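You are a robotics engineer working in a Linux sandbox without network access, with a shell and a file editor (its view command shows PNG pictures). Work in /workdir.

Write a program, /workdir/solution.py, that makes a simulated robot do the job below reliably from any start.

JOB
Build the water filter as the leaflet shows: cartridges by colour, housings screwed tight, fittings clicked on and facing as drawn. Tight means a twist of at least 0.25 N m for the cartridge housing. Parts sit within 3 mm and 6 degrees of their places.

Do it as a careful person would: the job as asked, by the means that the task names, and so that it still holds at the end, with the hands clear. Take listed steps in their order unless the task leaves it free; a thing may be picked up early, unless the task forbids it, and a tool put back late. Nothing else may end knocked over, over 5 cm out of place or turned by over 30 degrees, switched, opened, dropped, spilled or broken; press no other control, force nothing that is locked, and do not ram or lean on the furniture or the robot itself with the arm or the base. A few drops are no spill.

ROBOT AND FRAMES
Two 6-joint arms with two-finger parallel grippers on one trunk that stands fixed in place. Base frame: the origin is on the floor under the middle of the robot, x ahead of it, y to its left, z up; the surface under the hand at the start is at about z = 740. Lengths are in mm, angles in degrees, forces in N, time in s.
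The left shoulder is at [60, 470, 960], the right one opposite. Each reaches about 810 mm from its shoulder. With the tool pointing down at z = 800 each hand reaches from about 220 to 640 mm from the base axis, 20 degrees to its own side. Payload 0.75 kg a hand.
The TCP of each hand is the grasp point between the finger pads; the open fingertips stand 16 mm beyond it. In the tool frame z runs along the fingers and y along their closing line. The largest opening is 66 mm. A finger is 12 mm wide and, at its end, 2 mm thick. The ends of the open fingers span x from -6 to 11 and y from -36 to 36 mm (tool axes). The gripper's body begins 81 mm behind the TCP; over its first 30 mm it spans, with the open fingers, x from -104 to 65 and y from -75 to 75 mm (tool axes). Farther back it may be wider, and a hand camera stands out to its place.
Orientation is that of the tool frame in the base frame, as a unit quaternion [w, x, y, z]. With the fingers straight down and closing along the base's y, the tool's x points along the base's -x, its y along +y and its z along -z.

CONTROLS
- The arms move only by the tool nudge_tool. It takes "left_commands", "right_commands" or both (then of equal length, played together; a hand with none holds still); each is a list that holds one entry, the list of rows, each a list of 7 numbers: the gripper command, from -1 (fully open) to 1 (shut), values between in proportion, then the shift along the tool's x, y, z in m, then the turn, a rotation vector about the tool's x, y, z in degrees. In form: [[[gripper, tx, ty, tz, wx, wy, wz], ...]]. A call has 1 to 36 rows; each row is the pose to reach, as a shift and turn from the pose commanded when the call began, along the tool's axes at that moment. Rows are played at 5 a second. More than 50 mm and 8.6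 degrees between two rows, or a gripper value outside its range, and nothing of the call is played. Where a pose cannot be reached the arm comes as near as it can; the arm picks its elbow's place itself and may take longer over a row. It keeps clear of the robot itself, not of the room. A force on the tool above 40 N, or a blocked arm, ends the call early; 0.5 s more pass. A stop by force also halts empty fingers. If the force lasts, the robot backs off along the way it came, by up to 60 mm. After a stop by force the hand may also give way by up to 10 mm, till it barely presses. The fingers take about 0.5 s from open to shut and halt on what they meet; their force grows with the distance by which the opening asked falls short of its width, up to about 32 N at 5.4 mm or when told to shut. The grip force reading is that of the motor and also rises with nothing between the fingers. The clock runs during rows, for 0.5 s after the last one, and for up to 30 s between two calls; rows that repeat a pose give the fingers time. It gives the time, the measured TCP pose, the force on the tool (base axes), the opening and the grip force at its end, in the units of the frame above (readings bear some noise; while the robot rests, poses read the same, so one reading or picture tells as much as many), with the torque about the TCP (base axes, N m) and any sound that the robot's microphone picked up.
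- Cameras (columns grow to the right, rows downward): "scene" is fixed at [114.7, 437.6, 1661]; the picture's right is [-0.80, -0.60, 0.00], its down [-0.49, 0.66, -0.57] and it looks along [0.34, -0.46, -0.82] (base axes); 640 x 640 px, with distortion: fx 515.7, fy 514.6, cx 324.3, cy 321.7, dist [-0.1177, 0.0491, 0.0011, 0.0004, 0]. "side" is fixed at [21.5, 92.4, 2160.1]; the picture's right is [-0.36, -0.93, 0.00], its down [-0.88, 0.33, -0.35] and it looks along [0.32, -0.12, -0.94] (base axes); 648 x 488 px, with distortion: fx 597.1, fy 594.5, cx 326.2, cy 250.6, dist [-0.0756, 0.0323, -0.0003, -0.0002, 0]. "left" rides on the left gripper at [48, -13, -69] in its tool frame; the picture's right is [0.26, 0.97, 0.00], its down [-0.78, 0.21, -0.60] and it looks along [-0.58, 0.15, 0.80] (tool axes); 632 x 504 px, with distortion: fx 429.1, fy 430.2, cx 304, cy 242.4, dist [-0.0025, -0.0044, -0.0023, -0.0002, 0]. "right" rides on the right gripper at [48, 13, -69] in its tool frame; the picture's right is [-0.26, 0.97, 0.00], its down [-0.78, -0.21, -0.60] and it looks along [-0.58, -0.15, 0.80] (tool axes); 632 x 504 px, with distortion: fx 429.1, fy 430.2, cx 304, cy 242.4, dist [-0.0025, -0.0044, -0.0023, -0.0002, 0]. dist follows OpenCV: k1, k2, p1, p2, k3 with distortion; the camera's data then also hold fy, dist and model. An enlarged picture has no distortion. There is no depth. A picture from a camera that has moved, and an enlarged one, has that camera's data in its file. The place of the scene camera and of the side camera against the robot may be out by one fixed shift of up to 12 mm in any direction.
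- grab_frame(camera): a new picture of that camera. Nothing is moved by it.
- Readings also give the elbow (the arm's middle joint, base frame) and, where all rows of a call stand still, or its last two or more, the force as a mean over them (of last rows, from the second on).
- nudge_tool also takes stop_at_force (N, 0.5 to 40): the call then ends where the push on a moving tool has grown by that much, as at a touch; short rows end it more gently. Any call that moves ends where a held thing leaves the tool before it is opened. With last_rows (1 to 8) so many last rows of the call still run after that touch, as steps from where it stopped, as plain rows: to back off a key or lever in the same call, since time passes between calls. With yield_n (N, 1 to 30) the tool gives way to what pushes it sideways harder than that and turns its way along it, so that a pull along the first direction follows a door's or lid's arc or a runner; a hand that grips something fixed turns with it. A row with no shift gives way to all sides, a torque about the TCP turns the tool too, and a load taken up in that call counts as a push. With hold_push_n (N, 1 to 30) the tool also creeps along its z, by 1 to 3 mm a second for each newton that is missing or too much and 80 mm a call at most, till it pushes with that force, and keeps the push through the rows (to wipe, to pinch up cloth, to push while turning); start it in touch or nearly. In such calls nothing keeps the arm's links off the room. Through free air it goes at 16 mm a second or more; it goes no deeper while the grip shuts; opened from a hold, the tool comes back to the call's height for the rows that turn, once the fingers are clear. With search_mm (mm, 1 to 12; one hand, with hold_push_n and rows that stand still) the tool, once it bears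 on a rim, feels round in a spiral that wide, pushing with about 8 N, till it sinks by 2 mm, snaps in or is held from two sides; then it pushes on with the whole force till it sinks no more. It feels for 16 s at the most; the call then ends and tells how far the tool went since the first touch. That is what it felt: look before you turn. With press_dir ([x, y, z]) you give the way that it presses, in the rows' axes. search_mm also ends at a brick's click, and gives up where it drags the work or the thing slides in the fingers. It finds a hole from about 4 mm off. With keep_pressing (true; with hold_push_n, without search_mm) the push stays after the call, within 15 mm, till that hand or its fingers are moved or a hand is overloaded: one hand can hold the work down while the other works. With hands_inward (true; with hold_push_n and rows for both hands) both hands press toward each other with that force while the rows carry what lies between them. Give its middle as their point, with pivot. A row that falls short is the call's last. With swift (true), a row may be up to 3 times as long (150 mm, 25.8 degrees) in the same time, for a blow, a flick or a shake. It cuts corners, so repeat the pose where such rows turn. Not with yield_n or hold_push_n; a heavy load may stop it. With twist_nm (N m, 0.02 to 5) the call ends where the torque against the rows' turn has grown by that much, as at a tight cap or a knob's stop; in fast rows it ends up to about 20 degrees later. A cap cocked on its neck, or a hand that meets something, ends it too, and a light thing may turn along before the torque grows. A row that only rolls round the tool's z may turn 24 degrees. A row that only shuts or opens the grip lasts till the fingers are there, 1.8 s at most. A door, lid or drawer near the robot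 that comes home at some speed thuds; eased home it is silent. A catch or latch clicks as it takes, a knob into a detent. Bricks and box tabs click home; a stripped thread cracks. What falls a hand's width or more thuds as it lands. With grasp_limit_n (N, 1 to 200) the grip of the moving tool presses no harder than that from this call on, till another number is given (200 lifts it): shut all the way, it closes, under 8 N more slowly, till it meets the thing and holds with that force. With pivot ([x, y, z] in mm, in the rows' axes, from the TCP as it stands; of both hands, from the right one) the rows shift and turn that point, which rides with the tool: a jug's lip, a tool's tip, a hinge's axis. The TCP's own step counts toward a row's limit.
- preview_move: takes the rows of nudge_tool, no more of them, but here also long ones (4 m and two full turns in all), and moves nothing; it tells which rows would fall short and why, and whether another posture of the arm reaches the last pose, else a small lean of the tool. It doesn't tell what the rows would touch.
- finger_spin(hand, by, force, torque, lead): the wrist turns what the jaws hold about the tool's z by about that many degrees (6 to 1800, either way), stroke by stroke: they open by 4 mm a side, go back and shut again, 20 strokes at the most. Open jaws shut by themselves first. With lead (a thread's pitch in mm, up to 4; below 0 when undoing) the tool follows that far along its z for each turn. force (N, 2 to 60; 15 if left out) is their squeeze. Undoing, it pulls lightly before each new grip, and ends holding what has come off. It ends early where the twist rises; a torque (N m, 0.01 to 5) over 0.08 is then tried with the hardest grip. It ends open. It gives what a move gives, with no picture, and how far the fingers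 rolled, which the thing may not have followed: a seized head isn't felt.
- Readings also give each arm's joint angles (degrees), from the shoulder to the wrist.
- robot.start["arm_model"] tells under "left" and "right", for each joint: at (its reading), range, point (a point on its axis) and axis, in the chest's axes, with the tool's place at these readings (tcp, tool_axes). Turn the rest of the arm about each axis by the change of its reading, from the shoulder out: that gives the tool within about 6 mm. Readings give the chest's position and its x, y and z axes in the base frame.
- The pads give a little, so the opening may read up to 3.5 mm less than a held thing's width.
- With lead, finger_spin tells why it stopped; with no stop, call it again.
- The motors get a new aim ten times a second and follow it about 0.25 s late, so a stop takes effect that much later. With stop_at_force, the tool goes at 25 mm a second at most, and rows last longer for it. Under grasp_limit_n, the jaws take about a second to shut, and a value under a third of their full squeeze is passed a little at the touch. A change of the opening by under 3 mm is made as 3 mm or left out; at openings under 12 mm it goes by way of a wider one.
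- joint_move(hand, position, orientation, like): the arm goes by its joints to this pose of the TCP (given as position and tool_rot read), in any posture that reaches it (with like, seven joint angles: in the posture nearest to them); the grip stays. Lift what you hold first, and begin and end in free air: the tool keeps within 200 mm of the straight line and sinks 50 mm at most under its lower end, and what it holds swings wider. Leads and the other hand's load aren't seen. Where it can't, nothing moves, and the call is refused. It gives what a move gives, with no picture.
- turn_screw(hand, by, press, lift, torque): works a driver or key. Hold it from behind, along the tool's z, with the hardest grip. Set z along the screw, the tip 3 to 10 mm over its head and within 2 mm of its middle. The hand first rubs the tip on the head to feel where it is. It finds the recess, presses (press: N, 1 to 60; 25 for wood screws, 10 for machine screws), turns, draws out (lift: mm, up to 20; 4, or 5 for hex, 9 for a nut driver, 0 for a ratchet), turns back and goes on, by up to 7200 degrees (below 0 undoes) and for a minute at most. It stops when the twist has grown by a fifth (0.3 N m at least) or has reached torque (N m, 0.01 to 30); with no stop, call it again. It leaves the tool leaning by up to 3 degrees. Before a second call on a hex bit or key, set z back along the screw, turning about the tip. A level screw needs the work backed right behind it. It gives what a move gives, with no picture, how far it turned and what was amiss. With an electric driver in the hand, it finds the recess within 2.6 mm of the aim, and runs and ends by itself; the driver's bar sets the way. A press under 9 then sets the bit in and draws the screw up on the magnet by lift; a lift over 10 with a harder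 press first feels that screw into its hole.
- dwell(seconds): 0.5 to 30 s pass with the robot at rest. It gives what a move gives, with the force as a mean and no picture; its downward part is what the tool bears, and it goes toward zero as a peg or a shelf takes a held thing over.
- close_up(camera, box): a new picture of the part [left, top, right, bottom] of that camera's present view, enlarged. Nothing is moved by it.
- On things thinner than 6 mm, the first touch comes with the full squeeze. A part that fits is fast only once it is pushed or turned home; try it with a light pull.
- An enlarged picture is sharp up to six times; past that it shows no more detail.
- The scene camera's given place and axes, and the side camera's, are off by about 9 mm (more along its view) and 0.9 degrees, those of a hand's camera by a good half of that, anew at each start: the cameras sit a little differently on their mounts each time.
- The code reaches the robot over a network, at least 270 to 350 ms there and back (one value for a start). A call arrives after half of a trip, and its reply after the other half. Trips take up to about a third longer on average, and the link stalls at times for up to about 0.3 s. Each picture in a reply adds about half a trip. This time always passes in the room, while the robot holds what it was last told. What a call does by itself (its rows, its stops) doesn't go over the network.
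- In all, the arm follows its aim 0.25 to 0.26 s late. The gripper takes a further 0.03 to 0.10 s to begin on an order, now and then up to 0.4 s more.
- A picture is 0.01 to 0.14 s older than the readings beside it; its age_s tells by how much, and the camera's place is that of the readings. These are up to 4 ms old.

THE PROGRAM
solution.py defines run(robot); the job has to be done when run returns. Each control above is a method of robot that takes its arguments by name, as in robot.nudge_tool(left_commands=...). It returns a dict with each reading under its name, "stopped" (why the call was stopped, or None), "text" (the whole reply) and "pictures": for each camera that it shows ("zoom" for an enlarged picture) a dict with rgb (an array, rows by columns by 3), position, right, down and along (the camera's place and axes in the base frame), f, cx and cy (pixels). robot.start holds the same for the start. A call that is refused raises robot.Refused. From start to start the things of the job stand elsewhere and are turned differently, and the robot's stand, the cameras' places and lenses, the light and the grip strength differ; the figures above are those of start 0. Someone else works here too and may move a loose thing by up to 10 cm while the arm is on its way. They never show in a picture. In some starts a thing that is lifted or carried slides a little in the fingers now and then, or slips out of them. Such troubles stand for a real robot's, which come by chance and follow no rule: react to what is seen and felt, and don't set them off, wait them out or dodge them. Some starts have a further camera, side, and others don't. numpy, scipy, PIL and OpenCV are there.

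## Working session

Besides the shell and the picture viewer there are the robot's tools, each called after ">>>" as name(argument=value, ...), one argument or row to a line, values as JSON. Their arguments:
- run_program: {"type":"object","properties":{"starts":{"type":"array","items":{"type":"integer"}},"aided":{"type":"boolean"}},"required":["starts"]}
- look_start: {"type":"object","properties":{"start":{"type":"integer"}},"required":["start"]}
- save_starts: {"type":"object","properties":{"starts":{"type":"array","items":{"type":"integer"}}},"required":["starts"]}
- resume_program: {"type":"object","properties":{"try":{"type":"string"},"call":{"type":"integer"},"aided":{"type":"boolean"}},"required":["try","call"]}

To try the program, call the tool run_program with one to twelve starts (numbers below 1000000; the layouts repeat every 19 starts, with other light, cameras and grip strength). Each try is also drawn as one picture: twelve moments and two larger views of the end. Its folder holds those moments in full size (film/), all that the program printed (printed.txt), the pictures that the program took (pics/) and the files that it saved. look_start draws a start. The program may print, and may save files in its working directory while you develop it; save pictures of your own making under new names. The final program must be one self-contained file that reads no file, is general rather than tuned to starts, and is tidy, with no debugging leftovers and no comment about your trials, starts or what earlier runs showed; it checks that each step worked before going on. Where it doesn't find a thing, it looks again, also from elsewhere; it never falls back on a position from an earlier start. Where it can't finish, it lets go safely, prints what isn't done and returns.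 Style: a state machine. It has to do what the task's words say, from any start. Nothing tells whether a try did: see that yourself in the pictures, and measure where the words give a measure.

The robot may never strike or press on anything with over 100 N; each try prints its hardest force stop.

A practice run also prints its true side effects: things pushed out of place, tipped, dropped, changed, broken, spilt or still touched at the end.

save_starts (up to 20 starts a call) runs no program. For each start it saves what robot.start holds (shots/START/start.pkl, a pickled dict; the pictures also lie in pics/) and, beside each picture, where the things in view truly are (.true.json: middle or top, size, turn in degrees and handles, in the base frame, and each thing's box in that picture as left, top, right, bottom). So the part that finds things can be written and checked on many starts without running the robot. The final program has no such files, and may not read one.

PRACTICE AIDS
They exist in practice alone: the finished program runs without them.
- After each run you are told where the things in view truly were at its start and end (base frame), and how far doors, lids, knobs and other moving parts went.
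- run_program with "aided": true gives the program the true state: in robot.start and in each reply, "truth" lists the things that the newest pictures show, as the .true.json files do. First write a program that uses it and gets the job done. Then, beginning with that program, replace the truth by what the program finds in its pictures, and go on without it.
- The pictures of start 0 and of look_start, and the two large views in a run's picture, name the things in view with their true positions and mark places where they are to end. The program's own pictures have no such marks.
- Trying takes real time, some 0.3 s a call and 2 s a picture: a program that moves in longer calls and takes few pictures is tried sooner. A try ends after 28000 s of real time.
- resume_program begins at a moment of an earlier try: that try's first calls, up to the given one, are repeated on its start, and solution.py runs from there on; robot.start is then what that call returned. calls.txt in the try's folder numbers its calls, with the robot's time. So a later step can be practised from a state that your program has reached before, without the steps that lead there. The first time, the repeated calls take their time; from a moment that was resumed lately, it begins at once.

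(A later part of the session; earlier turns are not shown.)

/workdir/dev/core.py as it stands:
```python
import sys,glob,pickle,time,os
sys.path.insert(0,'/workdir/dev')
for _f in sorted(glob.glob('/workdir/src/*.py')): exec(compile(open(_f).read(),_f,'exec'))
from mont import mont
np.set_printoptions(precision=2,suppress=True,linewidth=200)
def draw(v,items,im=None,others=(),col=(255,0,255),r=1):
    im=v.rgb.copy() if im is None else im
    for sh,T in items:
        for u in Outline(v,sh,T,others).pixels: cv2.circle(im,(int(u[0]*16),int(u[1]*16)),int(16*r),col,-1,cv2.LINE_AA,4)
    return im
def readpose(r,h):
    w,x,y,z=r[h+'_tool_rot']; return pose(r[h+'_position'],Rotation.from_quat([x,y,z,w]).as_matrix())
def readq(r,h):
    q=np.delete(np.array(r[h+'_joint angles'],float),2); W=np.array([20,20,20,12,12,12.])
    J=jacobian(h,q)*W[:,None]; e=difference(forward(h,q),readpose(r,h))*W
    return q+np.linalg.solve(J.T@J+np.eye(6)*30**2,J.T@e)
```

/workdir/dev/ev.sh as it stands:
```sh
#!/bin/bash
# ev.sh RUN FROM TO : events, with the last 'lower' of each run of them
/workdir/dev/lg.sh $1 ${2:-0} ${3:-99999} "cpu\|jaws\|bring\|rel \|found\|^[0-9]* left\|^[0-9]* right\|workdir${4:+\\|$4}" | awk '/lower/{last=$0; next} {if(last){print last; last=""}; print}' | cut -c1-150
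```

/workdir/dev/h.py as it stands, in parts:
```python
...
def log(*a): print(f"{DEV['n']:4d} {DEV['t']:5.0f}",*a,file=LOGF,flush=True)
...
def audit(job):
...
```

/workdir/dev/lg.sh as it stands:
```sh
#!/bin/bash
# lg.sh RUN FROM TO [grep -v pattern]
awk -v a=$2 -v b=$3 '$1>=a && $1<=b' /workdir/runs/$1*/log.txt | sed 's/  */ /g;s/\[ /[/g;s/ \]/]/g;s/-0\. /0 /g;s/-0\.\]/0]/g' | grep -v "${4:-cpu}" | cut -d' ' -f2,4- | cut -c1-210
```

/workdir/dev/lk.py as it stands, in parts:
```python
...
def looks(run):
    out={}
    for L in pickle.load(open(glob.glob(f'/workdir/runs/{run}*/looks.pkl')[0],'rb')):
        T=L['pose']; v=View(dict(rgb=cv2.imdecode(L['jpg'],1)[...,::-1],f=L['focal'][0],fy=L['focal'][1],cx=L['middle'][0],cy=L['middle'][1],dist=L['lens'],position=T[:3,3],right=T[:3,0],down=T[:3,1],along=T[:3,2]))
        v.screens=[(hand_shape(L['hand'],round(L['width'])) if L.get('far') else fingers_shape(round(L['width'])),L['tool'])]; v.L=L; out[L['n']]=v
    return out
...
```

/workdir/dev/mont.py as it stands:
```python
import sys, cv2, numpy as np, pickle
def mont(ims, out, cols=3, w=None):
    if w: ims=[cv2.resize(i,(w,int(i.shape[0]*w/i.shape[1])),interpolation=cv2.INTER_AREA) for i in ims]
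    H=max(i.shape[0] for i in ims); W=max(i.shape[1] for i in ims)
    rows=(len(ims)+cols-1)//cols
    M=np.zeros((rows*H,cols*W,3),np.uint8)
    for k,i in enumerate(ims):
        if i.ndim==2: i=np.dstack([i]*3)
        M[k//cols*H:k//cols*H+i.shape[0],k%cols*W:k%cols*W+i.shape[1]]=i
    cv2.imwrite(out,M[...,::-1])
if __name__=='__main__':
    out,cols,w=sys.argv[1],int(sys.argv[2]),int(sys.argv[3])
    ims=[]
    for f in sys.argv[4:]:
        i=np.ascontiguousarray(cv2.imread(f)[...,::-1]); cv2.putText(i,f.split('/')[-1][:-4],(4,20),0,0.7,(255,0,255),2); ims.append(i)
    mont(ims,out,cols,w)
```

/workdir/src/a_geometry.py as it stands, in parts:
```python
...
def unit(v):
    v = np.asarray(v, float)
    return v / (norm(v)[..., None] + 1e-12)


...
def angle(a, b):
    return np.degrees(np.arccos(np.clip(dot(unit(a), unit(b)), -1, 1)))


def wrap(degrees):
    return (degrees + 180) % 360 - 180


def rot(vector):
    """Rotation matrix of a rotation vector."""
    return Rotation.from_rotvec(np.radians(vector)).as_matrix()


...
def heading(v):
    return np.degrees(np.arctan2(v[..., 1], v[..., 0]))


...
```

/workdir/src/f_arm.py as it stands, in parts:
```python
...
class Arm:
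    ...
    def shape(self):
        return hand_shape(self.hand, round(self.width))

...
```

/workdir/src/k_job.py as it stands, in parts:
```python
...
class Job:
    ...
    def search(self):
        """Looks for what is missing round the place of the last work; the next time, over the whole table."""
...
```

```bash
cd /workdir && dev/ev.sh 042_start37 72 330 "host" | cut -c1-130 | head -120
```

```text
72 scene True q0.91 s1.00 [-11.7 19. 19.4 -1.1 -0.3 0.3]
72 left [0.3 0.4 0.3 -3.1 1.4 0.9 8.1 1.8 -7.3 -0.3 0.1 -0.1 -0.3 -1.1 0 0.3 -0.5 0]
72 right [-0.4 -0.2 -0.3 2.5 -0.1 0.7 -2. -0.7 5.4 -0.1 -0.3 0. 0.3 1.1 0.6 0.3 0.6 0]
72 TRANSFER seal left from [525. 328. 766.] tilt 0 lean 15 w 6 -> SEAT [479. 10. 789.] tilt 0 lean 15 cost 1.1
75 observe seal q0.88 s0.78 n1 [-1.1 0.3 0.2 0 0. 0.]
82 load seal q1.00 s0.59 [-0.3 -0.1 0.2 0 -0.3 0] w 6.1
84 load seal q1.00 s0.59 [0. 0.1 -0.2 -0.1 0.1 0.] w 6.1
89 load seal q1.00 s0.59 [0. 0 -0.1 0 0.1 0] w 6.1
93 poised [0.4 -0.2 2.3 -0.1 0 -0.2] 10 [2.2 -2.2 1.9]
96 check seal True q1.00 s0.33 [0.3 -0.1 0.1 0. 0 0]
96 TRANSFER seal left from [523. 396. 767.] tilt 0 lean 35 w 6 -> SEAT [488. -73. 789.] tilt 0 lean 35 cost 2.8
99 observe seal q0.87 s0.87 n1 [-0.1 0.4 0.2 0. 0 0]
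105 load seal q1.00 s0.59 [-0.4 -0.3 -0.1 -0.1 -0.1 -0.1] w 6.1
107 load seal q1.00 s0.59 [0 0.1 0. 0. 0 0.] w 6.1
109 load seal q1.00 s0.59 [0. 0 0. 0. 0 0] w 6.1
114 poised [-0.6 0.2 0.8 -0.1 0. -0.3] 8 [-2.1 2.5 3.6]
117 check seal True q1.00 s0.32 [0.5 -0.5 0.1 0 0 0]
117 TRANSFER seal left from [525. 260. 766.] tilt 0 lean 0 w 6 -> SEAT [469. 93. 789.] tilt 0 lean 0 cost 0.8
120 observe seal q0.88 s0.84 n1 [-1.2 0.4 0.5 0 0. 0.]
127 load seal q0.99 s0.51 [0.2 1.7 0.4 -0.1 0.5 -0.4] w 5.4
130 load seal q1.00 s0.51 [0.1 0 -0.1 0. 0. 0.] w 5.4
133 load seal q1.00 s0.51 [0 0 0 0. -0.1 0] w 5.4
141 poised [0.8 -1.4 2.4 -0.3 0 -0.1] 12 [2.2 -1.8 3.]
144 check seal False q1.00 s0.55 [-0.1 -0.6 7.9 15.1 9.5 -2.]
144 PRESS
151 check seal False q1.00 s0.50 [0.2 -0.1 8.2 5.5 12.8 0.7]
151 PRESS
158 check seal False q1.00 s0.39 [-0.1 -0.1 7. 2.4 12.7 -0.3]
158 PRESS
167 check seal False q1.00 s0.45 [-0.2 -0.1 6.3 2.8 11.3 -0.4]
167 MISHAP check the seal does not sit right
167 RECOVER
175 locate q0.86 s1.39 [0.1 0.8 0.8 0.1 0. 0] 
175 MISHAP choose there is no way to move the seal
175 RECOVER
181 locate q0.87 s1.47 [-0.3 -0.7 -1. -0.1 0.2 0.] 
181 SEARCH
190 locate q0.85 s2.96 [0.2 -0.4 0.1 -0.1 0. 0] 
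190 find [('seal', None)]
190 SEARCH
253 locate q0.86 s3.54 [-0.1 0.2 0.1 -0.1 0.2 0.] 
253 find [('seal', [469.0, 93.0, 774.0])]
253 MISHAP choose there is no way to move the seal
253 RECOVER
259 locate q0.85 s1.52 [0. -0.6 0.1 -0.1 0. -0.1] 
259 SEARCH
```

```bash
cd /workdir && dev/ev.sh 042_start46 72 400 "host\|locate" | cut -c1-130 | head -90; ls runs/042_start46/*.jpg | head -50 | xargs -n1 basename | tr '\n' ' '
```

```text
74 observe seal q0.87 s0.75 n1 [-0.2 0.3 0.6 0. 0.1 0.1]
79 load seal q0.99 s0.54 [0.6 -0.5 0.5 -0.1 0.2 0.2] w 6.1
82 load seal q0.99 s0.55 [0. 0 -0.2 0. 0.1 0.] w 6.1
85 load seal q0.99 s0.55 [0. 0 0 0. 0 0.] w 6.1
87 poised [0.5 -0.8 2.5 -0.2 0.4 0.1] 6 [2.3 -1.1 2.6]
90 check seal True q0.77 s0.38 [0.2 -0.7 0.7 -0.2 0.1 0.]
90 TRANSFER seal left from [530. 397. 766.] tilt 0 lean 5 w 6 -> SEAT [489. 81. 789.] tilt 0 lean 5 cost 0.8
93 observe seal q0.84 s0.64 n1 [0.3 0.1 0.9 0. 0.1 0]
98 load seal q1.00 s0.50 [1. 2.7 0.6 0. 0.8 -0.8] w 5.8
100 load seal q0.98 s0.49 [0 0.1 -0.2 -0.2 0.2 0.] w 5.8
103 load seal q0.98 s0.49 [0. 0. -0.1 0 0.1 0.] w 5.8
104 poised [0.4 0.1 0.9 0.1 0.1 0] 5 [2.5 -1.4 7.5]
107 check seal True q1.00 s0.24 [0.1 -0.1 -0.2 -0.1 0.1 0]
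107 TRANSFER seal left from [536. 261. 766.] tilt 0 lean 40 w 6 -> SEAT [488. -87. 789.] tilt 0 lean 40 cost 3.1
110 observe seal q0.86 s0.83 n1 [-0.2 0.5 0 0. 0. -0.1]
115 load seal q0.78 s0.58 [-2.3 0. 2. -0.2 1.2 -0.2] w 6.5
118 load seal q0.75 s0.58 [0 0.1 0. 0 0.1 0] w 6.5
120 load seal q0.72 s0.58 [0 0. 0. 0 0. 0] w 6.5
125 poised [0.1 0.3 2.7 0 0.1 0.] 8 [-5.3 6.8 3.2]
128 check seal False q0.90 s0.59 [1.8 1. 9.4 -17.2 14.1 -1.8]
128 PRESS
137 check seal False q1.00 s0.77 [2. 2.4 11.1 -19.2 14.9 -1.8]
137 PRESS
144 check seal False q0.95 s0.79 [1.9 2.1 10.9 -18.8 15.2 -1.9]
144 PRESS
151 check seal False q0.98 s0.82 [1.4 2.3 10.7 -19.4 12.5 0.7]
151 MISHAP check the seal does not sit right
151 RECOVER
159 TRANSFER seal right from [490. -84. 783.] tilt 23 lean 10 w 6 -> SEAT [488. -87. 789.] tilt 0 lean 30 cost 3.6
163 observe seal q0.83 s0.65 n1 [-0.2 -0.2 -0.3 0. -0.3 0.3]
171 load seal q1.00 s0.70 [0. 0.3 1.1 1.2 -0.1 -0.1] w 5.8
173 load seal q1.00 s0.71 [0. 0.1 -0.2 -0.2 -0.1 0] w 5.8
176 load seal q1.00 s0.72 [0 0 0. -0.2 0 0] w 5.4
177 poised [-0.7 0.2 -2.4 -0.1 0.5 0] 5 [1.4 1.7 2.5]
180 check seal False q1.00 s0.45 [0. 0.1 8. -12.4 -8.8 2.]
180 PRESS
187 check seal False q1.00 s0.48 [0.4 -0.1 6.7 -13.7 3.9 -0.5]
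187 PRESS
194 check seal False q1.00 s0.44 [0.3 -0.1 5.9 -12.6 3.9 0.8]
194 PRESS
201 check seal False q0.98 s0.45 [0.3 -0.2 5.5 -12. 3.4 -0.5]
201 MISHAP check the seal does not sit right
201 RECOVER
208 MISHAP choose there is no way to move the seal
208 RECOVER
214 SEARCH
222 find [('seal', None), ('gauge', None)]
222 SEARCH
286 find [('seal', None), ('gauge', [297.0, 345.0, 752.0])]
286 RECOVER
292 SEARCH
386 find [('seal', [489.0, -88.0, 774.0])]
386 MISHAP choose there is no way to move the seal
386 RECOVER
391 END seated 2 mishaps 5
p0071scene.jpg p0074obs_seal.jpg p0079look_seal.jpg p0082look_seal.jpg p0085look_seal.jpg p0090chk_seal.jpg p0093obs_seal.jpg p0098look_seal.jpg p0100look_seal.jpg p0103look_seal.jpg p0107chk_seal.jpg p0110obs_seal.jpg p0115look_seal.jpg p0118look_seal.jpg p0120look_seal.jpg p0128chk_seal.jpg p0137chk_seal.jpg p0144chk_seal.jpg p0151chk_seal.jpg p0163obs_seal.jpg p0171look_seal.jpg p0173look_seal.jpg p0176look_seal.jpg p0180chk_seal.jpg p0187chk_seal.jpg p0194chk_seal.jpg p0201chk_seal.jpg 
```

```bash
cd /workdir && for s in 33 34; do dev/ev.sh 042_start$s 72 200 "host\|locate\|load\|observe" | grep -i "seal\|poised\|PRESS"| cut -c1-130 | head -20; done; ls runs/042_start37/p01[3-6]*.jpg | xargs -n1 basename | tr '\n' ' '
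```

```text
86 poised [-1.2 -1.3 1.2 0 -0.1 -0.1] 6 [1.2 -2.3 6.1]
89 check seal False q1.00 s0.41 [0 -0.6 8.2 16.7 -7.6 -1.]
89 PRESS
96 check seal True q1.00 s0.39 [0. 0.2 0. 0.1 0. 0]
96 TRANSFER seal left from [586. 302. 766.] tilt 0 lean 15 w 6 -> SEAT [487. 44. 789.] tilt 0 lean 15 cost 1.0
112 poised [0.1 -0.3 -0.2 0.1 0.5 0.4] 7 [-1. 0.7 3.5]
115 check seal True q0.95 s0.22 [0 -0.8 -0.3 -0.1 0.2 0]
115 TRANSFER seal left from [564. 436. 767.] tilt 0 lean 0 w 6 -> SEAT [488. 128. 789.] tilt 0 lean 0 cost 0.8
132 poised [-0.7 -1.1 2.5 -0.1 0.1 -0.1] 7 [1.8 -1.4 2.3]
135 check seal False q1.00 s0.52 [0.2 0. 7.1 6.8 -12. 0.9]
135 PRESS
142 check seal True q0.97 s0.45 [0.4 0.1 -0.3 0.3 -0.5 0]
72 TRANSFER seal left from [554. 269. 766.] tilt 0 lean 45 w 6 -> SEAT [562. -73. 789.] tilt 0 lean 45 cost 5.9
93 poised [-0.6 0.4 -1.1 0 0. 0.1] 10 [-8.8 8.8 2.3]
96 check seal False q0.99 s0.57 [-0.6 0.2 9.9 -1.4 -17.9 -1.8]
96 PRESS
103 check seal False q1.00 s0.68 [-0.1 0.3 8.7 -12.6 -8.2 -3.7]
103 PRESS
110 check seal True q0.98 s0.41 [0.2 -0.4 0.1 0.3 0.1 0]
110 TRANSFER seal left from [572. 203. 766.] tilt 0 lean 5 w 6 -> table [340. -8. 743.] tilt 0 lean 5 cost 6.3
127 TRANSFER seal right from [340. -9. 744.] tilt 0 lean 10 w 6 -> SEAT [560. -157. 789.] tilt 0 lean 10 cost 1.7
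148 poised [0.6 -0.3 -0.8 -0.2 0 0.] 6 [-0.1 0.1 2.3]
151 check seal True q0.98 s0.49 [0.1 0. 0. 0.1 -0.2 0]
151 TRANSFER seal left from [590. 138. 766.] tilt 0 lean 20 w 6 -> table [340. -8. 743.] tilt 0 lean 20 cost 6.6
173 TRANSFER seal right from [345. -13. 744.] tilt 0 lean 0 w 6 -> SEAT [558. -241. 789.] tilt 0 lean 0 cost 1.6
198 poised [-1.1 1.4 -3.1 0.1 0.3 0.2] 11 [-3.4 -1.5 0.7]
p0130look_seal.jpg p0133look_seal.jpg p0144chk_seal.jpg p0151chk_seal.jpg p0158chk_seal.jpg p0167chk_seal.jpg 
```

```bash
cd /workdir && python3 dev/mont.py v/m.png 3 500 runs/042_start37/p0133look_seal.jpg runs/042_start37/p0144chk_seal.jpg runs/042_start37/p0167chk_seal.jpg runs/042_start46/p0120look_seal.jpg runs/042_start46/p0128chk_seal.jpg runs/042_start46/p0201chk_seal.jpg
```

```text
(no output)
```

View /workdir/v/m.png

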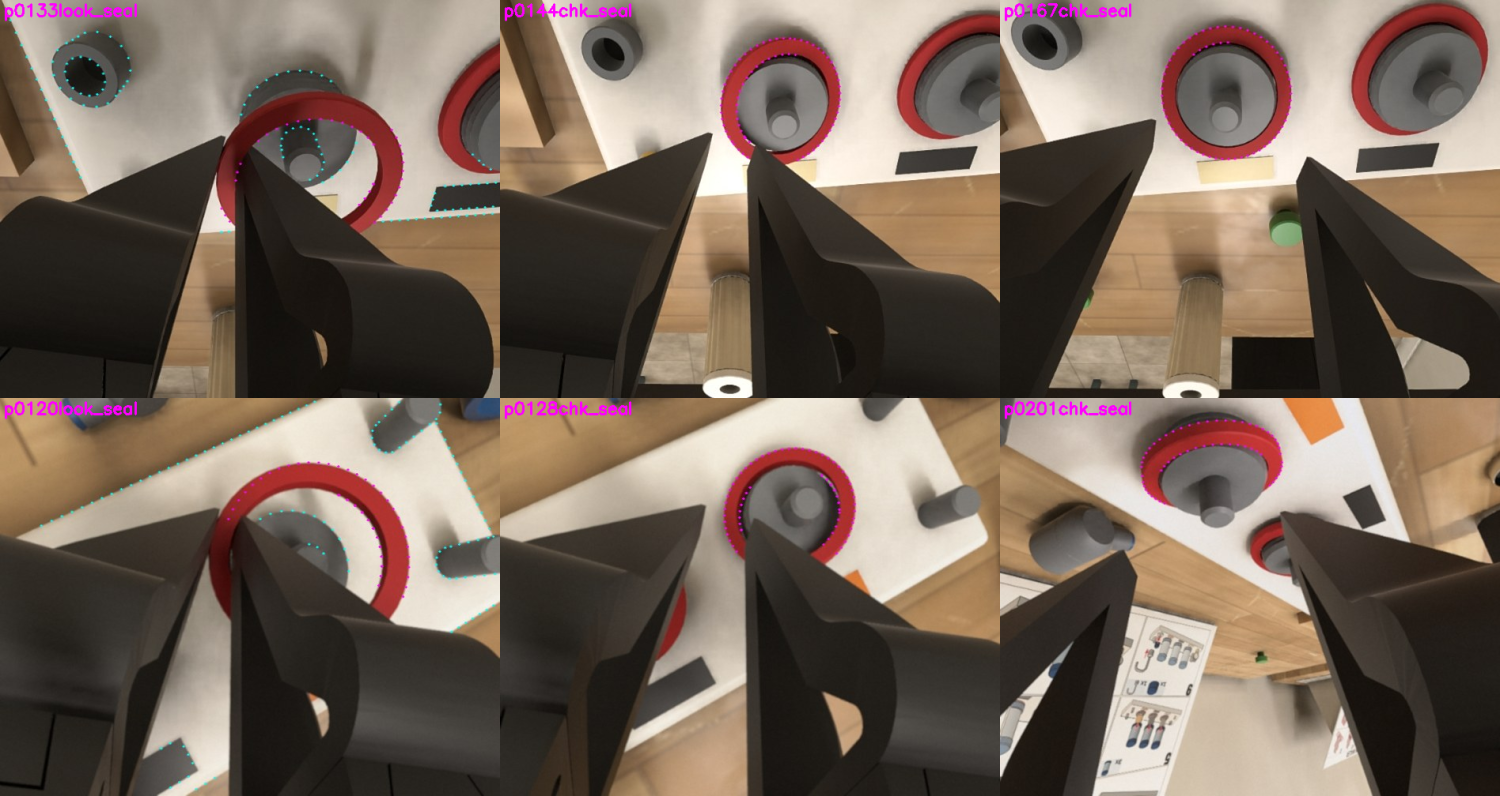

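```bash
cd /workdir && cat > dev/t9.py <<'EOF'
from lk import *
import re
for s in (33,34,37,46):
    run=f'042_start{s}'; L=looks(run); grip=None
    for line in open(f'/workdir/runs/{run}/log.txt'):
        n=int(line.split()[0]) if line.split() and line.split()[0].isdigit() else 0
        if n>260: break
        if 'load seal' in line:
            l=L[n].L; grip=unit((l['tool'][:3,3]-l['load'][1][:3,3])@l['tool'][:3,1]*l['tool'][:3,1]*[1,1,0]); lean=angle(l['tool'][:3,2],-Z)
        if 'poised' in line:
            d=np.array(re.search(r'\[(.*?)\]',line).group(1).split(),float); print(s,n,'poised: along grip %.1f across %.1f z %.1f lean %.0f'%(d[:3]@grip,d[:3]@np.cross(Z,grip),d[2],lean))
        if 'check seal' in line:
            d=np.array(re.search(r'\[(.*?)\]',line).group(1).split(),float); up=rot(d[3:])[:,2]; hi=-up*[1,1,0]
            print('     ',n,'OK' if 'True' in line else 'tilt %.0f high side at %.0f from grip; z %.1f off along %.1f across %.1f'%(angle(up,Z),wrap(heading(hi)-heading(grip)),d[2],d[:3]@grip,d[:3]@np.cross(Z,grip)))
EOF
cd dev && python3 t9.py
```

```text
33 86 poised: along grip 1.6 across 0.8 z 1.2 lean 25
      89 tilt 18 high side at -134 from grip; z 8.2 off along 0.2 across 0.6
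      96 OK
33 112 poised: along grip -0.2 across -0.3 z -0.2 lean 15
      115 OK
33 132 poised: along grip -0.8 across 1.0 z 2.5 lean 0
      135 tilt 14 high side at -80 from grip; z 7.1 off along -0.1 across -0.2
      142 OK
34 93 poised: along grip 0.3 across -0.6 z -1.1 lean 45
      96 tilt 18 high side at 147 from grip; z 9.9 off along 0.4 across -0.5
      103 tilt 15 high side at 93 from grip; z 8.7 off along -0.1 across -0.3
      110 OK
34 148 poised: along grip 0.6 across 0.2 z -0.8 lean 10
      151 OK
34 198 poised: along grip 1.7 across -0.6 z -3.1 lean 1
      201 tilt 21 high side at 164 from grip; z 10.5 off along 0.9 across -0.0
      208 OK
37 93 poised: along grip -0.3 across 0.3 z 2.3 lean 15
      96 OK
37 114 poised: along grip 0.4 across -0.4 z 0.8 lean 35
      117 OK
37 141 poised: along grip -1.2 across -1.1 z 2.4 lean 0
      144 tilt 18 high side at 45 from grip; z 7.9 off along -0.6 across -0.0
      151 tilt 14 high side at 81 from grip; z 8.2 off along -0.1 across -0.2
      158 tilt 13 high side at 93 from grip; z 7.0 off along -0.1 across 0.1
      167 tilt 12 high side at 90 from grip; z 6.3 off along -0.1 across 0.2
46 87 poised: along grip -0.4 across -0.8 z 2.5 lean 20
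      90 OK
46 104 poised: along grip -0.4 across -0.1 z 0.9 lean 5
      107 OK
46 125 poised: along grip 0.3 across 0.1 z 2.7 lean 40
      128 tilt 22 high side at 180 from grip; z 9.4 off along 1.9 across -0.7
      137 tilt 24 high side at -179 from grip; z 11.1 off along 3.1 across 0.0
      144 tilt 24 high side at -180 from grip; z 10.9 off along 2.8 across -0.1
      151 tilt 23 high side at -172 from grip; z 10.7 off along 2.7 across 0.4
46 177 poised: along grip -0.7 across -0.1 z -2.4 lean 30
      180 tilt 15 high side at -33 from grip; z 8.0 off along -0.0 across 0.1
      187 tilt 14 high side at -86 from grip; z 6.7 off along 0.4 across 0.0
      194 tilt 13 high side at -86 from grip; z 5.9 off along 0.3 across 0.0
      201 tilt 12 high side at -86 from grip; z 5.5 off along 0.4 across -0.1
```

```bash
cd /workdir && dev/lg.sh 042_start33 79 89 "jaws"; dev/lg.sh 042_start33 122 135 jaws;  dev/lg.sh 042_start37 128 144 jaws; dev/lg.sh 042_start34 186 201 jaws;  dev/lg.sh 042_start34 83 96 jaws
```

```text
79 load seal q1.00 s0.53 [-1. -0.7 -0.4 0 0.2 -0.1] w 6.2
81 load seal q1.00 s0.53 [-0.1 0. 0 0 0. 0.] w 6.2
81 host base q0.91 s0.12 n1 [-0.6 0 -0.1 0.1 0. -0.1]
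81 rel [-1. -1.7 23.4 0.2 0. 0.1]
82 bring [0. 0. 16.] miss [-1.4 -0.3 -0.5 0.1 -0.1 -0.1] n 1
83 load seal q1.00 s0.53 [0. 0 0 0 0. 0] w 6.2
83 host base q0.89 s0.12 n1 [-1.2 -1. 0.8 -0.1 0. 0]
83 rel [-0.8 0.6 14.3 0.3 -0.1 -0.2]
86 poised [-1.2 -1.3 1.2 0 -0.1 -0.1] 6 [1.2 -2.3 6.1]
89 host base q0.84 s0.23 n1 [-0.5 -0.3 0.2 -0.1 0 -0.1]
89 check seal False q1.00 s0.41 [0 -0.6 8.2 16.7 -7.6 -1.]
89 PRESS
123 load seal q0.99 s0.48 [0.1 1.1 0.4 -0.1 0.4 -0.3] w 5.7
126 load seal q0.97 s0.48 [0.1 0. -0.1 0.1 0 0.] w 5.7
126 host base q0.81 s0.15 n1 [0.1 -1. -0.4 0.1 0 0.1]
126 rel [1.4 0 25. 0. 0. -0.2]
130 bring [0. 0. 16.] miss [-1.4 1. -0.3 0.1 -0.2 0.2] n 4
131 load seal q0.98 s0.48 [0 0 0 0. 0.1 0] w 5.7
131 host base q0.79 s0.13 n1 [0 -1.2 0. 0 0 0.1]
131 rel [-1.3 1. 15.4 0.2 -0.1 0.2]
132 poised [-0.7 -1.1 2.5 -0.1 0.1 -0.1] 7 [1.8 -1.4 2.3]
135 host base q0.82 s0.24 n1 [-0.3 -1. -0.6 0. 0 0.1]
135 check seal False q1.00 s0.52 [0.2 0. 7.1 6.8 -12. 0.9]
135 PRESS
130 load seal q1.00 s0.51 [0.1 0 -0.1 0. 0. 0.] w 5.4
130 host base q0.96 s0.23 n1 [-0.5 0.2 -0.3 -0.1 0 0.]
130 rel [0.2 -0.6 27.1 0.4 0. -0.1]
132 bring [0. 0. 16.] miss [-0.7 0.1 0.6 0.1 -0.1 -0.2] n 2
133 load seal q1.00 s0.51 [0 0 0 0. -0.1 0] w 5.4
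133 host base q0.97 s0.22 n1 [-0.3 -0.1 -0.3 -0.1 0 0]
133 rel [-1. 0.4 16.6 0.2 -0.2 -0.2]
141 poised [0.8 -1.4 2.4 -0.3 0 -0.1] 12 [2.2 -1.8 3.]
144 host base q0.92 s0.32 n1 [-0.3 0.5 -0.2 0 0. 0.]
144 check seal False q1.00 s0.55 [-0.1 -0.6 7.9 15.1 9.5 -2.]
144 PRESS
186 load seal q0.97 s0.33 [-0.1 0 1.5 0.7 -0.9 0] w 5.9
188 load seal q0.98 s0.50 [0. 0.1 0 0 -0.1 0.] w 5.9
188 host base q0.82 s0.15 n1 [-0.6 0. -0.3 0.2 0.2 0.2]
188 rel [-1.9 0.3 22.6 -0.5 0.1 0]
189 bring [0. 0. 16.] miss [-0.5 0.8 -0.9 -0.1 0.1 -0.1] n 1
190 load seal q0.98 s0.50 [0. 0. 0 0 0.1 0.] w 5.9
190 host base q0.82 s0.14 n1 [-0.4 0.2 -0.2 0.1 0.2 0.1]
190 rel [-0.6 0.6 14.8 -0.1 0.1 0.]
198 poised [-1.1 1.4 -3.1 0.1 0.3 0.2] 11 [-3.4 -1.5 0.7]
201 host base q0.83 s0.22 n1 [-0.3 0 0 0. 0.2 0.1]
201 check seal False q0.98 s0.66 [-0.8 0.5 10.5 -15.6 -14.4 -0.1]
201 PRESS
84 load seal q0.96 s0.65 [-0.2 -0.4 -0.4 -0.1 0.1 -0.1] w 5.1
84 host base q0.90 s0.28 n1 [-0.1 0.7 0.3 0 0 0.]
84 rel [-1.6 -2. 22.1 0.1 0.2 -0.1]
85 bring [0. 0. 16.] miss [-0.8 -0.6 -0.8 0.1 -0.1 0.] n 1
86 load seal q0.98 s0.65 [-0.1 0. 0.1 0 -0.1 0.] w 5.1
86 host base q0.89 s0.25 n1 [-0.2 0.4 0.6 0 0 0.]
86 rel [-0.8 -0.3 15. 0.1 -0.2 0.]
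93 poised [-0.6 0.4 -1.1 0 0. 0.1] 10 [-8.8 8.8 2.3]
96 host base q0.90 s0.29 n1 [0. 0.5 -0.3 0.1 0.1 0.]
96 check seal False q0.99 s0.57 [-0.6 0.2 9.9 -1.4 -17.9 -1.8]
96 PRESS
```

```bash
cd /workdir
grep -n "TRANSFER \(elbow\|gauge\|faucet\)\|AUDIT" runs/042_start3[34]/log.txt | cut -d: -f1,3- | sed 's/  */ /g' | cut -c10-170
```

```text
start33/log.txt: 674 1513 TRANSFER elbow left from [327. -94. 753.] tilt 91 lean 56 w 31.0 -> table [392. 564. 740.] tilt 0 lean 40 cost 9.2
start33/log.txt: 694 1576 TRANSFER elbow left from [385. 564. 761.] tilt 0 lean 0 w 31.0 -> SEAT [518. 195. 770.] tilt 0 lean 0 cost 0.0
start33/log.txt: 736 1654 TRANSFER elbow left from [519. 201. 792.] tilt 1 lean 11 w 31.0 -> SEAT [518. 195. 770.] tilt 0 lean 10 cost 0.1
start33/log.txt: 776 1726 TRANSFER gauge right from [ 324. -288. 752.] tilt 97 lean 37 w 42.0 -> table [332. 48. 740.] tilt 0 lean 60 cost 6.5
start33/log.txt: 797 1792 TRANSFER gauge left from [335. 52. 774.] tilt 0 lean 10 w 16.2 -> SEAT [458. 195. 770.] tilt 0 lean 10 cost 0.1
start33/log.txt: 875 1954 TRANSFER faucet right from [ 508. -386. 752.] tilt 97 lean 37 w 10.8 -> STAND [ 463. -284. 750.] tilt 0 lean 60 cost 8.9
start33/log.txt: 878 1975 TRANSFER faucet right from [ 509. -386. 750.] tilt 102 lean 42 w 10.8 -> STAND [ 463. -284. 750.] tilt 0 lean 60 cost 9.6
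start33/log.txt: 900 2028 TRANSFER faucet right from [ 452. -308. 816.] tilt 1 lean 10 w 10.8 -> SEAT [ 513. -109. 779.] tilt 0 lean 10 cost 0.4
start33/log.txt: 985 2227 AUDIT cap q0.71 s0.89 [ 0.9 0.6 -0.3 0.5 0.3 8. ]
start33/log.txt: 985 2227 AUDIT faucet q0.68 s0.76 [ 1.3 0.6 -0.1 -0. -0.2 0. ]
start33/log.txt: 995 2257 AUDIT gauge q0.57 s0.99 [ 0.3 -0.4 -0.8 -0.2 -0.4 -1.7]
start33/log.txt: 995 2257 AUDIT elbow q0.87 s0.53 [ 1.6 0. -0.3 0.2 -2.8 1.2]
start34/log.txt: 721 1654 TRANSFER elbow right from [ 382. -237. 753.] tilt 90 lean 40 w 31.0 -> table [389. 20. 740.] tilt 0 lean 50 cost 8.9
start34/log.txt: 738 1711 TRANSFER elbow left from [398. 26. 762.] tilt 0 lean 50 w 31.0 -> SEAT [586. -6. 770.] tilt 0 lean 50 cost 3.3
start34/log.txt: 778 1792 TRANSFER gauge right from [ 372. -160. 751.] tilt 96 lean 36 w 42.0 -> table [ 440. -652. 740.] tilt 0 lean 60 cost 8.1
start34/log.txt: 796 1855 TRANSFER gauge right from [ 441. -652. 772.] tilt 0 lean 40 w 42.0 -> SEAT [526. -5. 770.] tilt 0 lean 40 cost 1.6
start34/log.txt: 898 2062 TRANSFER faucet right from [ 338. -360. 752.] tilt 96 lean 36 w 10.8 -> STAND [ 506. -480. 750.] tilt 0 lean 60 cost 8.6
start34/log.txt: 928 2152 TRANSFER faucet right from [ 544. -471. 812.] tilt 7 lean 7 w 10.8 -> SEAT [ 582. -310. 779.] tilt 0 lean 0 cost 0.1
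start34/log.txt:1005 2326 AUDIT cap q0.86 s0.98 [ 0.2 -0.9 -0.9 -1.4 0.6 8. ]
start34/log.txt:1005 2326 AUDIT faucet q0.67 s0.81 [ 0.2 -0.2 -0.8 -0. 0.1 -4.2]
start34/log.txt:1014 2350 AUDIT gauge q0.67 s0.95 [ 0.4 -0.5 -1.1 -0.7 -0.2 0.2]
start34/log.txt:1014 2350 AUDIT elbow q0.93 s0.78 [ 0.7 -0.1 -0.4 -0.1 -0.9 7.1]
```

```bash
cd /workdir && dev/lg.sh 042_start34 721 778 "jaws\|bring" | cut -c1-120; dev/lg.sh 042_start34 898 990 "jaws\|bring\|lower" | cut -c1-120; python3 dev/mont.py v/m.png 4 400 $(ls runs/042_start34/p07[2-6]*elbow.jpg | head -12)
```

```text
721 host base q0.98 s0.17 n1 [-0.3 -0.6 -0.1 0 0 -0.1]
721 check strainer True q0.97 s1.00 [0.2 0.3 0.2 0. 0.1 0]
721 cpu choose 17
721 TRANSFER elbow right from [382. -237. 753.] tilt 90 lean 40 w 31.0 -> table [389. 20. 740.] tilt 0 lean 50 cost 8.9
725 observe elbow q0.81 s0.91 n1 [-0.7 0.3 0.7 0.4 1.2 -0.4]
730 load elbow q0.87 s0.57 [0.1 0.2 -0.2 0.1 0 1.1] w 29.9
732 load elbow q0.56/0.59 s0.57 [-0.3 0.1 0.1 -0.1 0.4 0.] w 29.7
734 lower -3.0 F0.0 [0.5 1.9 0.9 0.4 0.1 0.] F [-7.3 -5.8 6.7] w 29.7
738 observe elbow q0.62 s0.96 n6 [1.7 2.2 0.6 0. 0. 0.7]
738 TRANSFER elbow left from [398. 26. 762.] tilt 0 lean 50 w 31.0 -> SEAT [586. -6. 770.] tilt 0 lean 50 cost 3.3
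742 observe elbow q0.74 s1.00 n1 [0.2 0.9 0 0.1 -0.2 -0.1]
747 load elbow q0.78 s0.86 [-0.7 -0.6 0.3 -0.2 0.6 0.1] w 29.9
749 load elbow q0.81 s0.87 [0 0 -0.3 0.3 0.2 0] w 29.9
749 host base q0.99 s0.05 n1 [-0.2 0. -0.1 0. 0. -0.1]
749 rel [0.8 0.4 47.6 0.2 0.3 0.1]
753 load elbow q0.82 s0.87 [0 0. 0 -0.1 -0.1 0.] w 29.9
753 host base q0.97 s0.04 n1 [0.1 0. 0. 0. 0 -0.1]
753 rel [0.5 0.9 29.7 -0.1 0. 0]
756 lower 21.6 F0.0 [-0.6 0.7 19.7 0.1 0.3 0.1] F [-1.8 1.7 1.5] w 29.9
757 lower 16.1 F0.0 [0.5 -0.4 17.5 -0.1 0 0.] F [-6.3 4.2 1.8] w 29.9
758 lower 10.6 F0.0 [0.8 0. 14.5 0. -0.1 -0.1] F [-2. 4.1 6.5] w 29.9
760 load elbow q0.82 s0.88 [0.2 -0.4 -0.1 -0.2 0.1 0.1] w 29.9
760 host base q0.98 s0.03 n1 [0.1 0. 0.1 0. 0 0]
760 rel [1.1 0. 32.1 0.1 0 0.2]
762 lower 22.1 F0.0 [0 1.1 19.9 0.1 0.2 0] F [0.5 0.8 1.8] w 29.9
763 lower 16.6 F0.0 [-0.6 0.6 14.9 0. 0.3 0.3] F [-1.9 1.7 2.6] w 29.9
764 lower 11.1 F0.0 [0.5 -1.3 12.8 0. 0.2 0.2] F [-12.7 10.1 4.6] w 29.9
765 lower 5.6 F0.0 [-0.1 -0.7 4.9 -0.1 0.1 -0.2] F [-0.2 0. 2.1] w 29.9
766 lower 0.1 F0.0 [0.5 -0.7 1.1 -0.3 -0.1 -0.1] F [2.1 -1.5 3.5] w 29.9
767 lower -2.0 F0.0 [0.6 -0.9 1. -0.4 -0.1 -0.1] F [-0.6 1.9 5.4] w 29.9
768 load elbow q0.78 s0.86 [-0.1 0.1 0. 0.1 0 0] w 29.9
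768 host base q0.00 s0.00 n1 [0. 0. 0. 0. 0. 0.]
768 rel [0.8 -0.7 1.2 -0.2 -0.1 -0.1]
769 lower -3.0 F12 [-0.2 -0.3 0.4 -0.3 0.3 -0.2] F [-2.3 3.4 15.8] w 29.9
770 !! heard: snap
770 lower -3.0 F17 [-0.7 0.1 -0.5 -0.2 0.4 -0.6] F [9. -4.5 21.9] w 29.9
778 locate q0.82 s0.67 [0 -0.4 -0.8 -0.1 0 -0.2] 
778 cpu choose 17
778 TRANSFER gauge right from [372. -160. 751.] tilt 96 lean 36 w 42.0 -> table [440. -652. 740.] tilt 0 lean 60 cost 8.
898 observe cap q0.70 s1.00 n5 [1.2 0.2 -0.3 0. 0. -40.]
898 cpu choose 16
898 TRANSFER faucet right from [338. -360. 752.] tilt 96 lean 36 w 10.8 -> STAND [506. -480. 750.] tilt 0 lean 60 cost 8
901 observe faucet q0.62 s0.48 n11 [-1.1 -0.8 -1. -6.3 -2.9 1.3]
906 load faucet q0.71/0.75 s0.48 [-0.6 1.9 -2.4 0.3 2.6 1.6] w 9.9
908 load faucet q0.37/0.58 s0.75 [1.8 3. -2.4 2. -4. -1.3] w 9.9
908 host stand q0.83 s0.53 n1 [0.3 2.1 -1.4 0.2 -0.2 0.]
908 rel [1.4 -0.1 38.2 1.7 -3.9 -1.3]
910 load faucet q0.64/0.66 s0.73 [0 0.1 -0.5 -0.3 0 -0.3] w 9.9
910 host stand q0.83 s0.38 n1 [0.3 1.9 -1.3 0.1 -0.2 0.]
910 rel [-0.7 0.4 21.2 -0.1 -0.1 -0.4]
915 load faucet q0.70/0.70 s0.72 [-0.4 -0.7 0.6 -0.6 -0.5 -2.2] w 9.9
915 host stand q0.85 s0.37 n1 [0.3 1.9 -1.2 0.1 -0.1 0.]
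915 rel [-1.9 -0.9 19.6 -0.7 -0.3 -2.3]
919 load faucet q0.72/0.72 s0.73 [-0.2 -0.2 0.5 0. 0.2 -0.1] w 9.9
919 host stand q0.85 s0.38 n1 [0.3 1.9 -1.2 0.1 -0.2 0.]
919 rel [-0.3 -1.3 20.8 -0.1 0.1 -0.2]
923 !! stopped in row 6 (right hand): it sank and bears again, or is held from two sides; the commanded pose is now the 
923 SEEK [-4.1 4.4 -13.2]
928 observe faucet q0.54 s0.48 n5 [10.3 -8.8 -1.7 -2.4 2. -20.2]
928 cpu set_down 7
928 TRANSFER faucet right from [544. -471. 812.] tilt 7 lean 7 w 10.8 -> SEAT [582. -310. 779.] tilt 0 lean 0 cost 0.1
931 observe faucet q0.63 s0.84 n5 [-0.4 -6. 2.8 -0.7 -1.1 -11.7]
937 load faucet q0.33/0.46 s0.66 [-0.8 0.8 0.1 0.6 -0.4 -0.2] w 9.9
939 load faucet q0.57/0.66 s0.37 [-2.3 -2.4 0.7 -0.7 2.5 0.1] w 9.9
939 host base q0.78 s0.07 n1 [-0.3 -0.3 0.2 0 0.1 0]
939 rel [-1.7 -1.9 40.2 -0.5 2.6 0.4]
941 load faucet q0.52/0.71 s0.39 [1.7 0.1 -0.2 -0.2 -2.8 0.] w 9.9
941 host base q0.86 s0.07 n1 [0.1 -0.3 0.1 0 0.1 -0.2]
941 rel [1.2 0.5 19.4 -0.1 -2.7 0.1]
946 load faucet q0.75/0.76 s0.37 [-0.2 0.6 -0.4 0.4 0.5 0] w 9.9
946 host base q0.68 s0.07 n1 [-0.1 -0.3 0.1 0 0.1 -0.1]
946 rel [-0.3 -2.2 22. 0.2 0.5 -0.2]
954 load faucet q0.79/0.79 s0.38 [-0.4 1.4 -0.7 1.1 0.5 0] w 9.9
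954 host base q0.87 s0.07 n1 [0.1 -0.1 0. 0 0.1 -0.2]
954 rel [0.1 0.1 1.1 1. 0.5 0.1]
959 !! heard: snap
959 cpu mount 7
967 locate q0.73 s0.32 [-0.8 0. 0.2 0.1 0 -0.1] 
967 TRANSFER cap right from [441. -652. 752.] tilt 0 lean 20 w 29 -> SEAT [522. -309. 779.] tilt 0 lean 20 cost 0.3
971 observe cap q0.70 s1.00 n5 [0.3 0. -0.1 0 0.1 0.]
977 load cap q0.89 s0.83 [0.2 -0.4 0.1 0. 0.1 0] w 28.2
979 load cap q0.90 s0.83 [-0.1 0 0 0 0. 0.] w 28.2
979 host base q0.94 s0.10 n1 [-0.4 -0.8 0.2 -0.1 0 -0.3]
979 rel [1. 0.4 40.1 0. -0.2 0.3]
981 load cap q0.91 s0.83 [0 0 0. 0 0 0] w 28.2
981 host base q0.91 s0.11 n1 [-0.3 -1. 0.2 0 0.1 -0.1]
981 rel [-0.5 0.7 20.5 -0.2 0. -0.1]
987 load cap q0.90 s0.83 [-0.1 -0.1 0. 0 0 0] w 28.2
987 host base q0.88 s0.13 n1 [-0.6 -0.6 0 0. 0.2 0]
987 rel [0.1 0 1.3 0.1 -0.2 0.]
989 !! heard: snap
```

View /workdir/v/m.png

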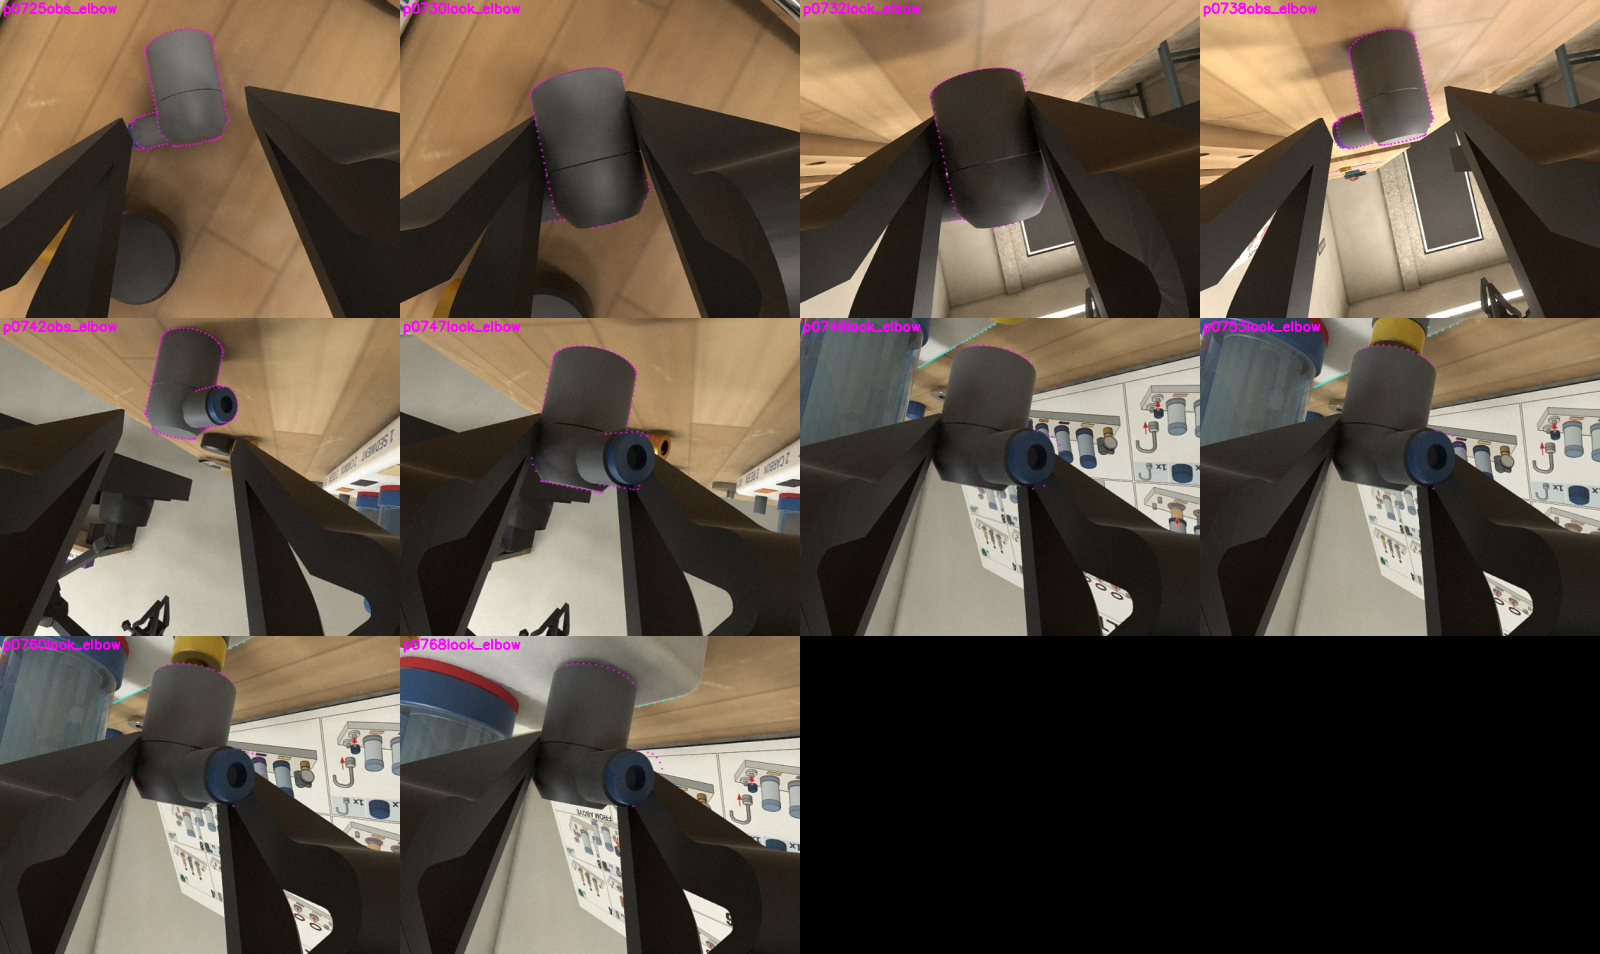

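```bash
cd /workdir && python3 dev/mont.py v/m.png 3 530 $(ls runs/042_start34/p09[2-5]*faucet.jpg | head -6) && python3 -c "
import cv2,numpy as np
a=cv2.imread('v/m.png'); b=cv2.imread('runs/042_start34/audit.jpg')[:340]; b=cv2.resize(b,(a.shape[1],int(340*a.shape[1]/b.shape[1]))); cv2.imwrite('v/m.png',np.vstack([a,b]))"
```

```text
(no output)
```

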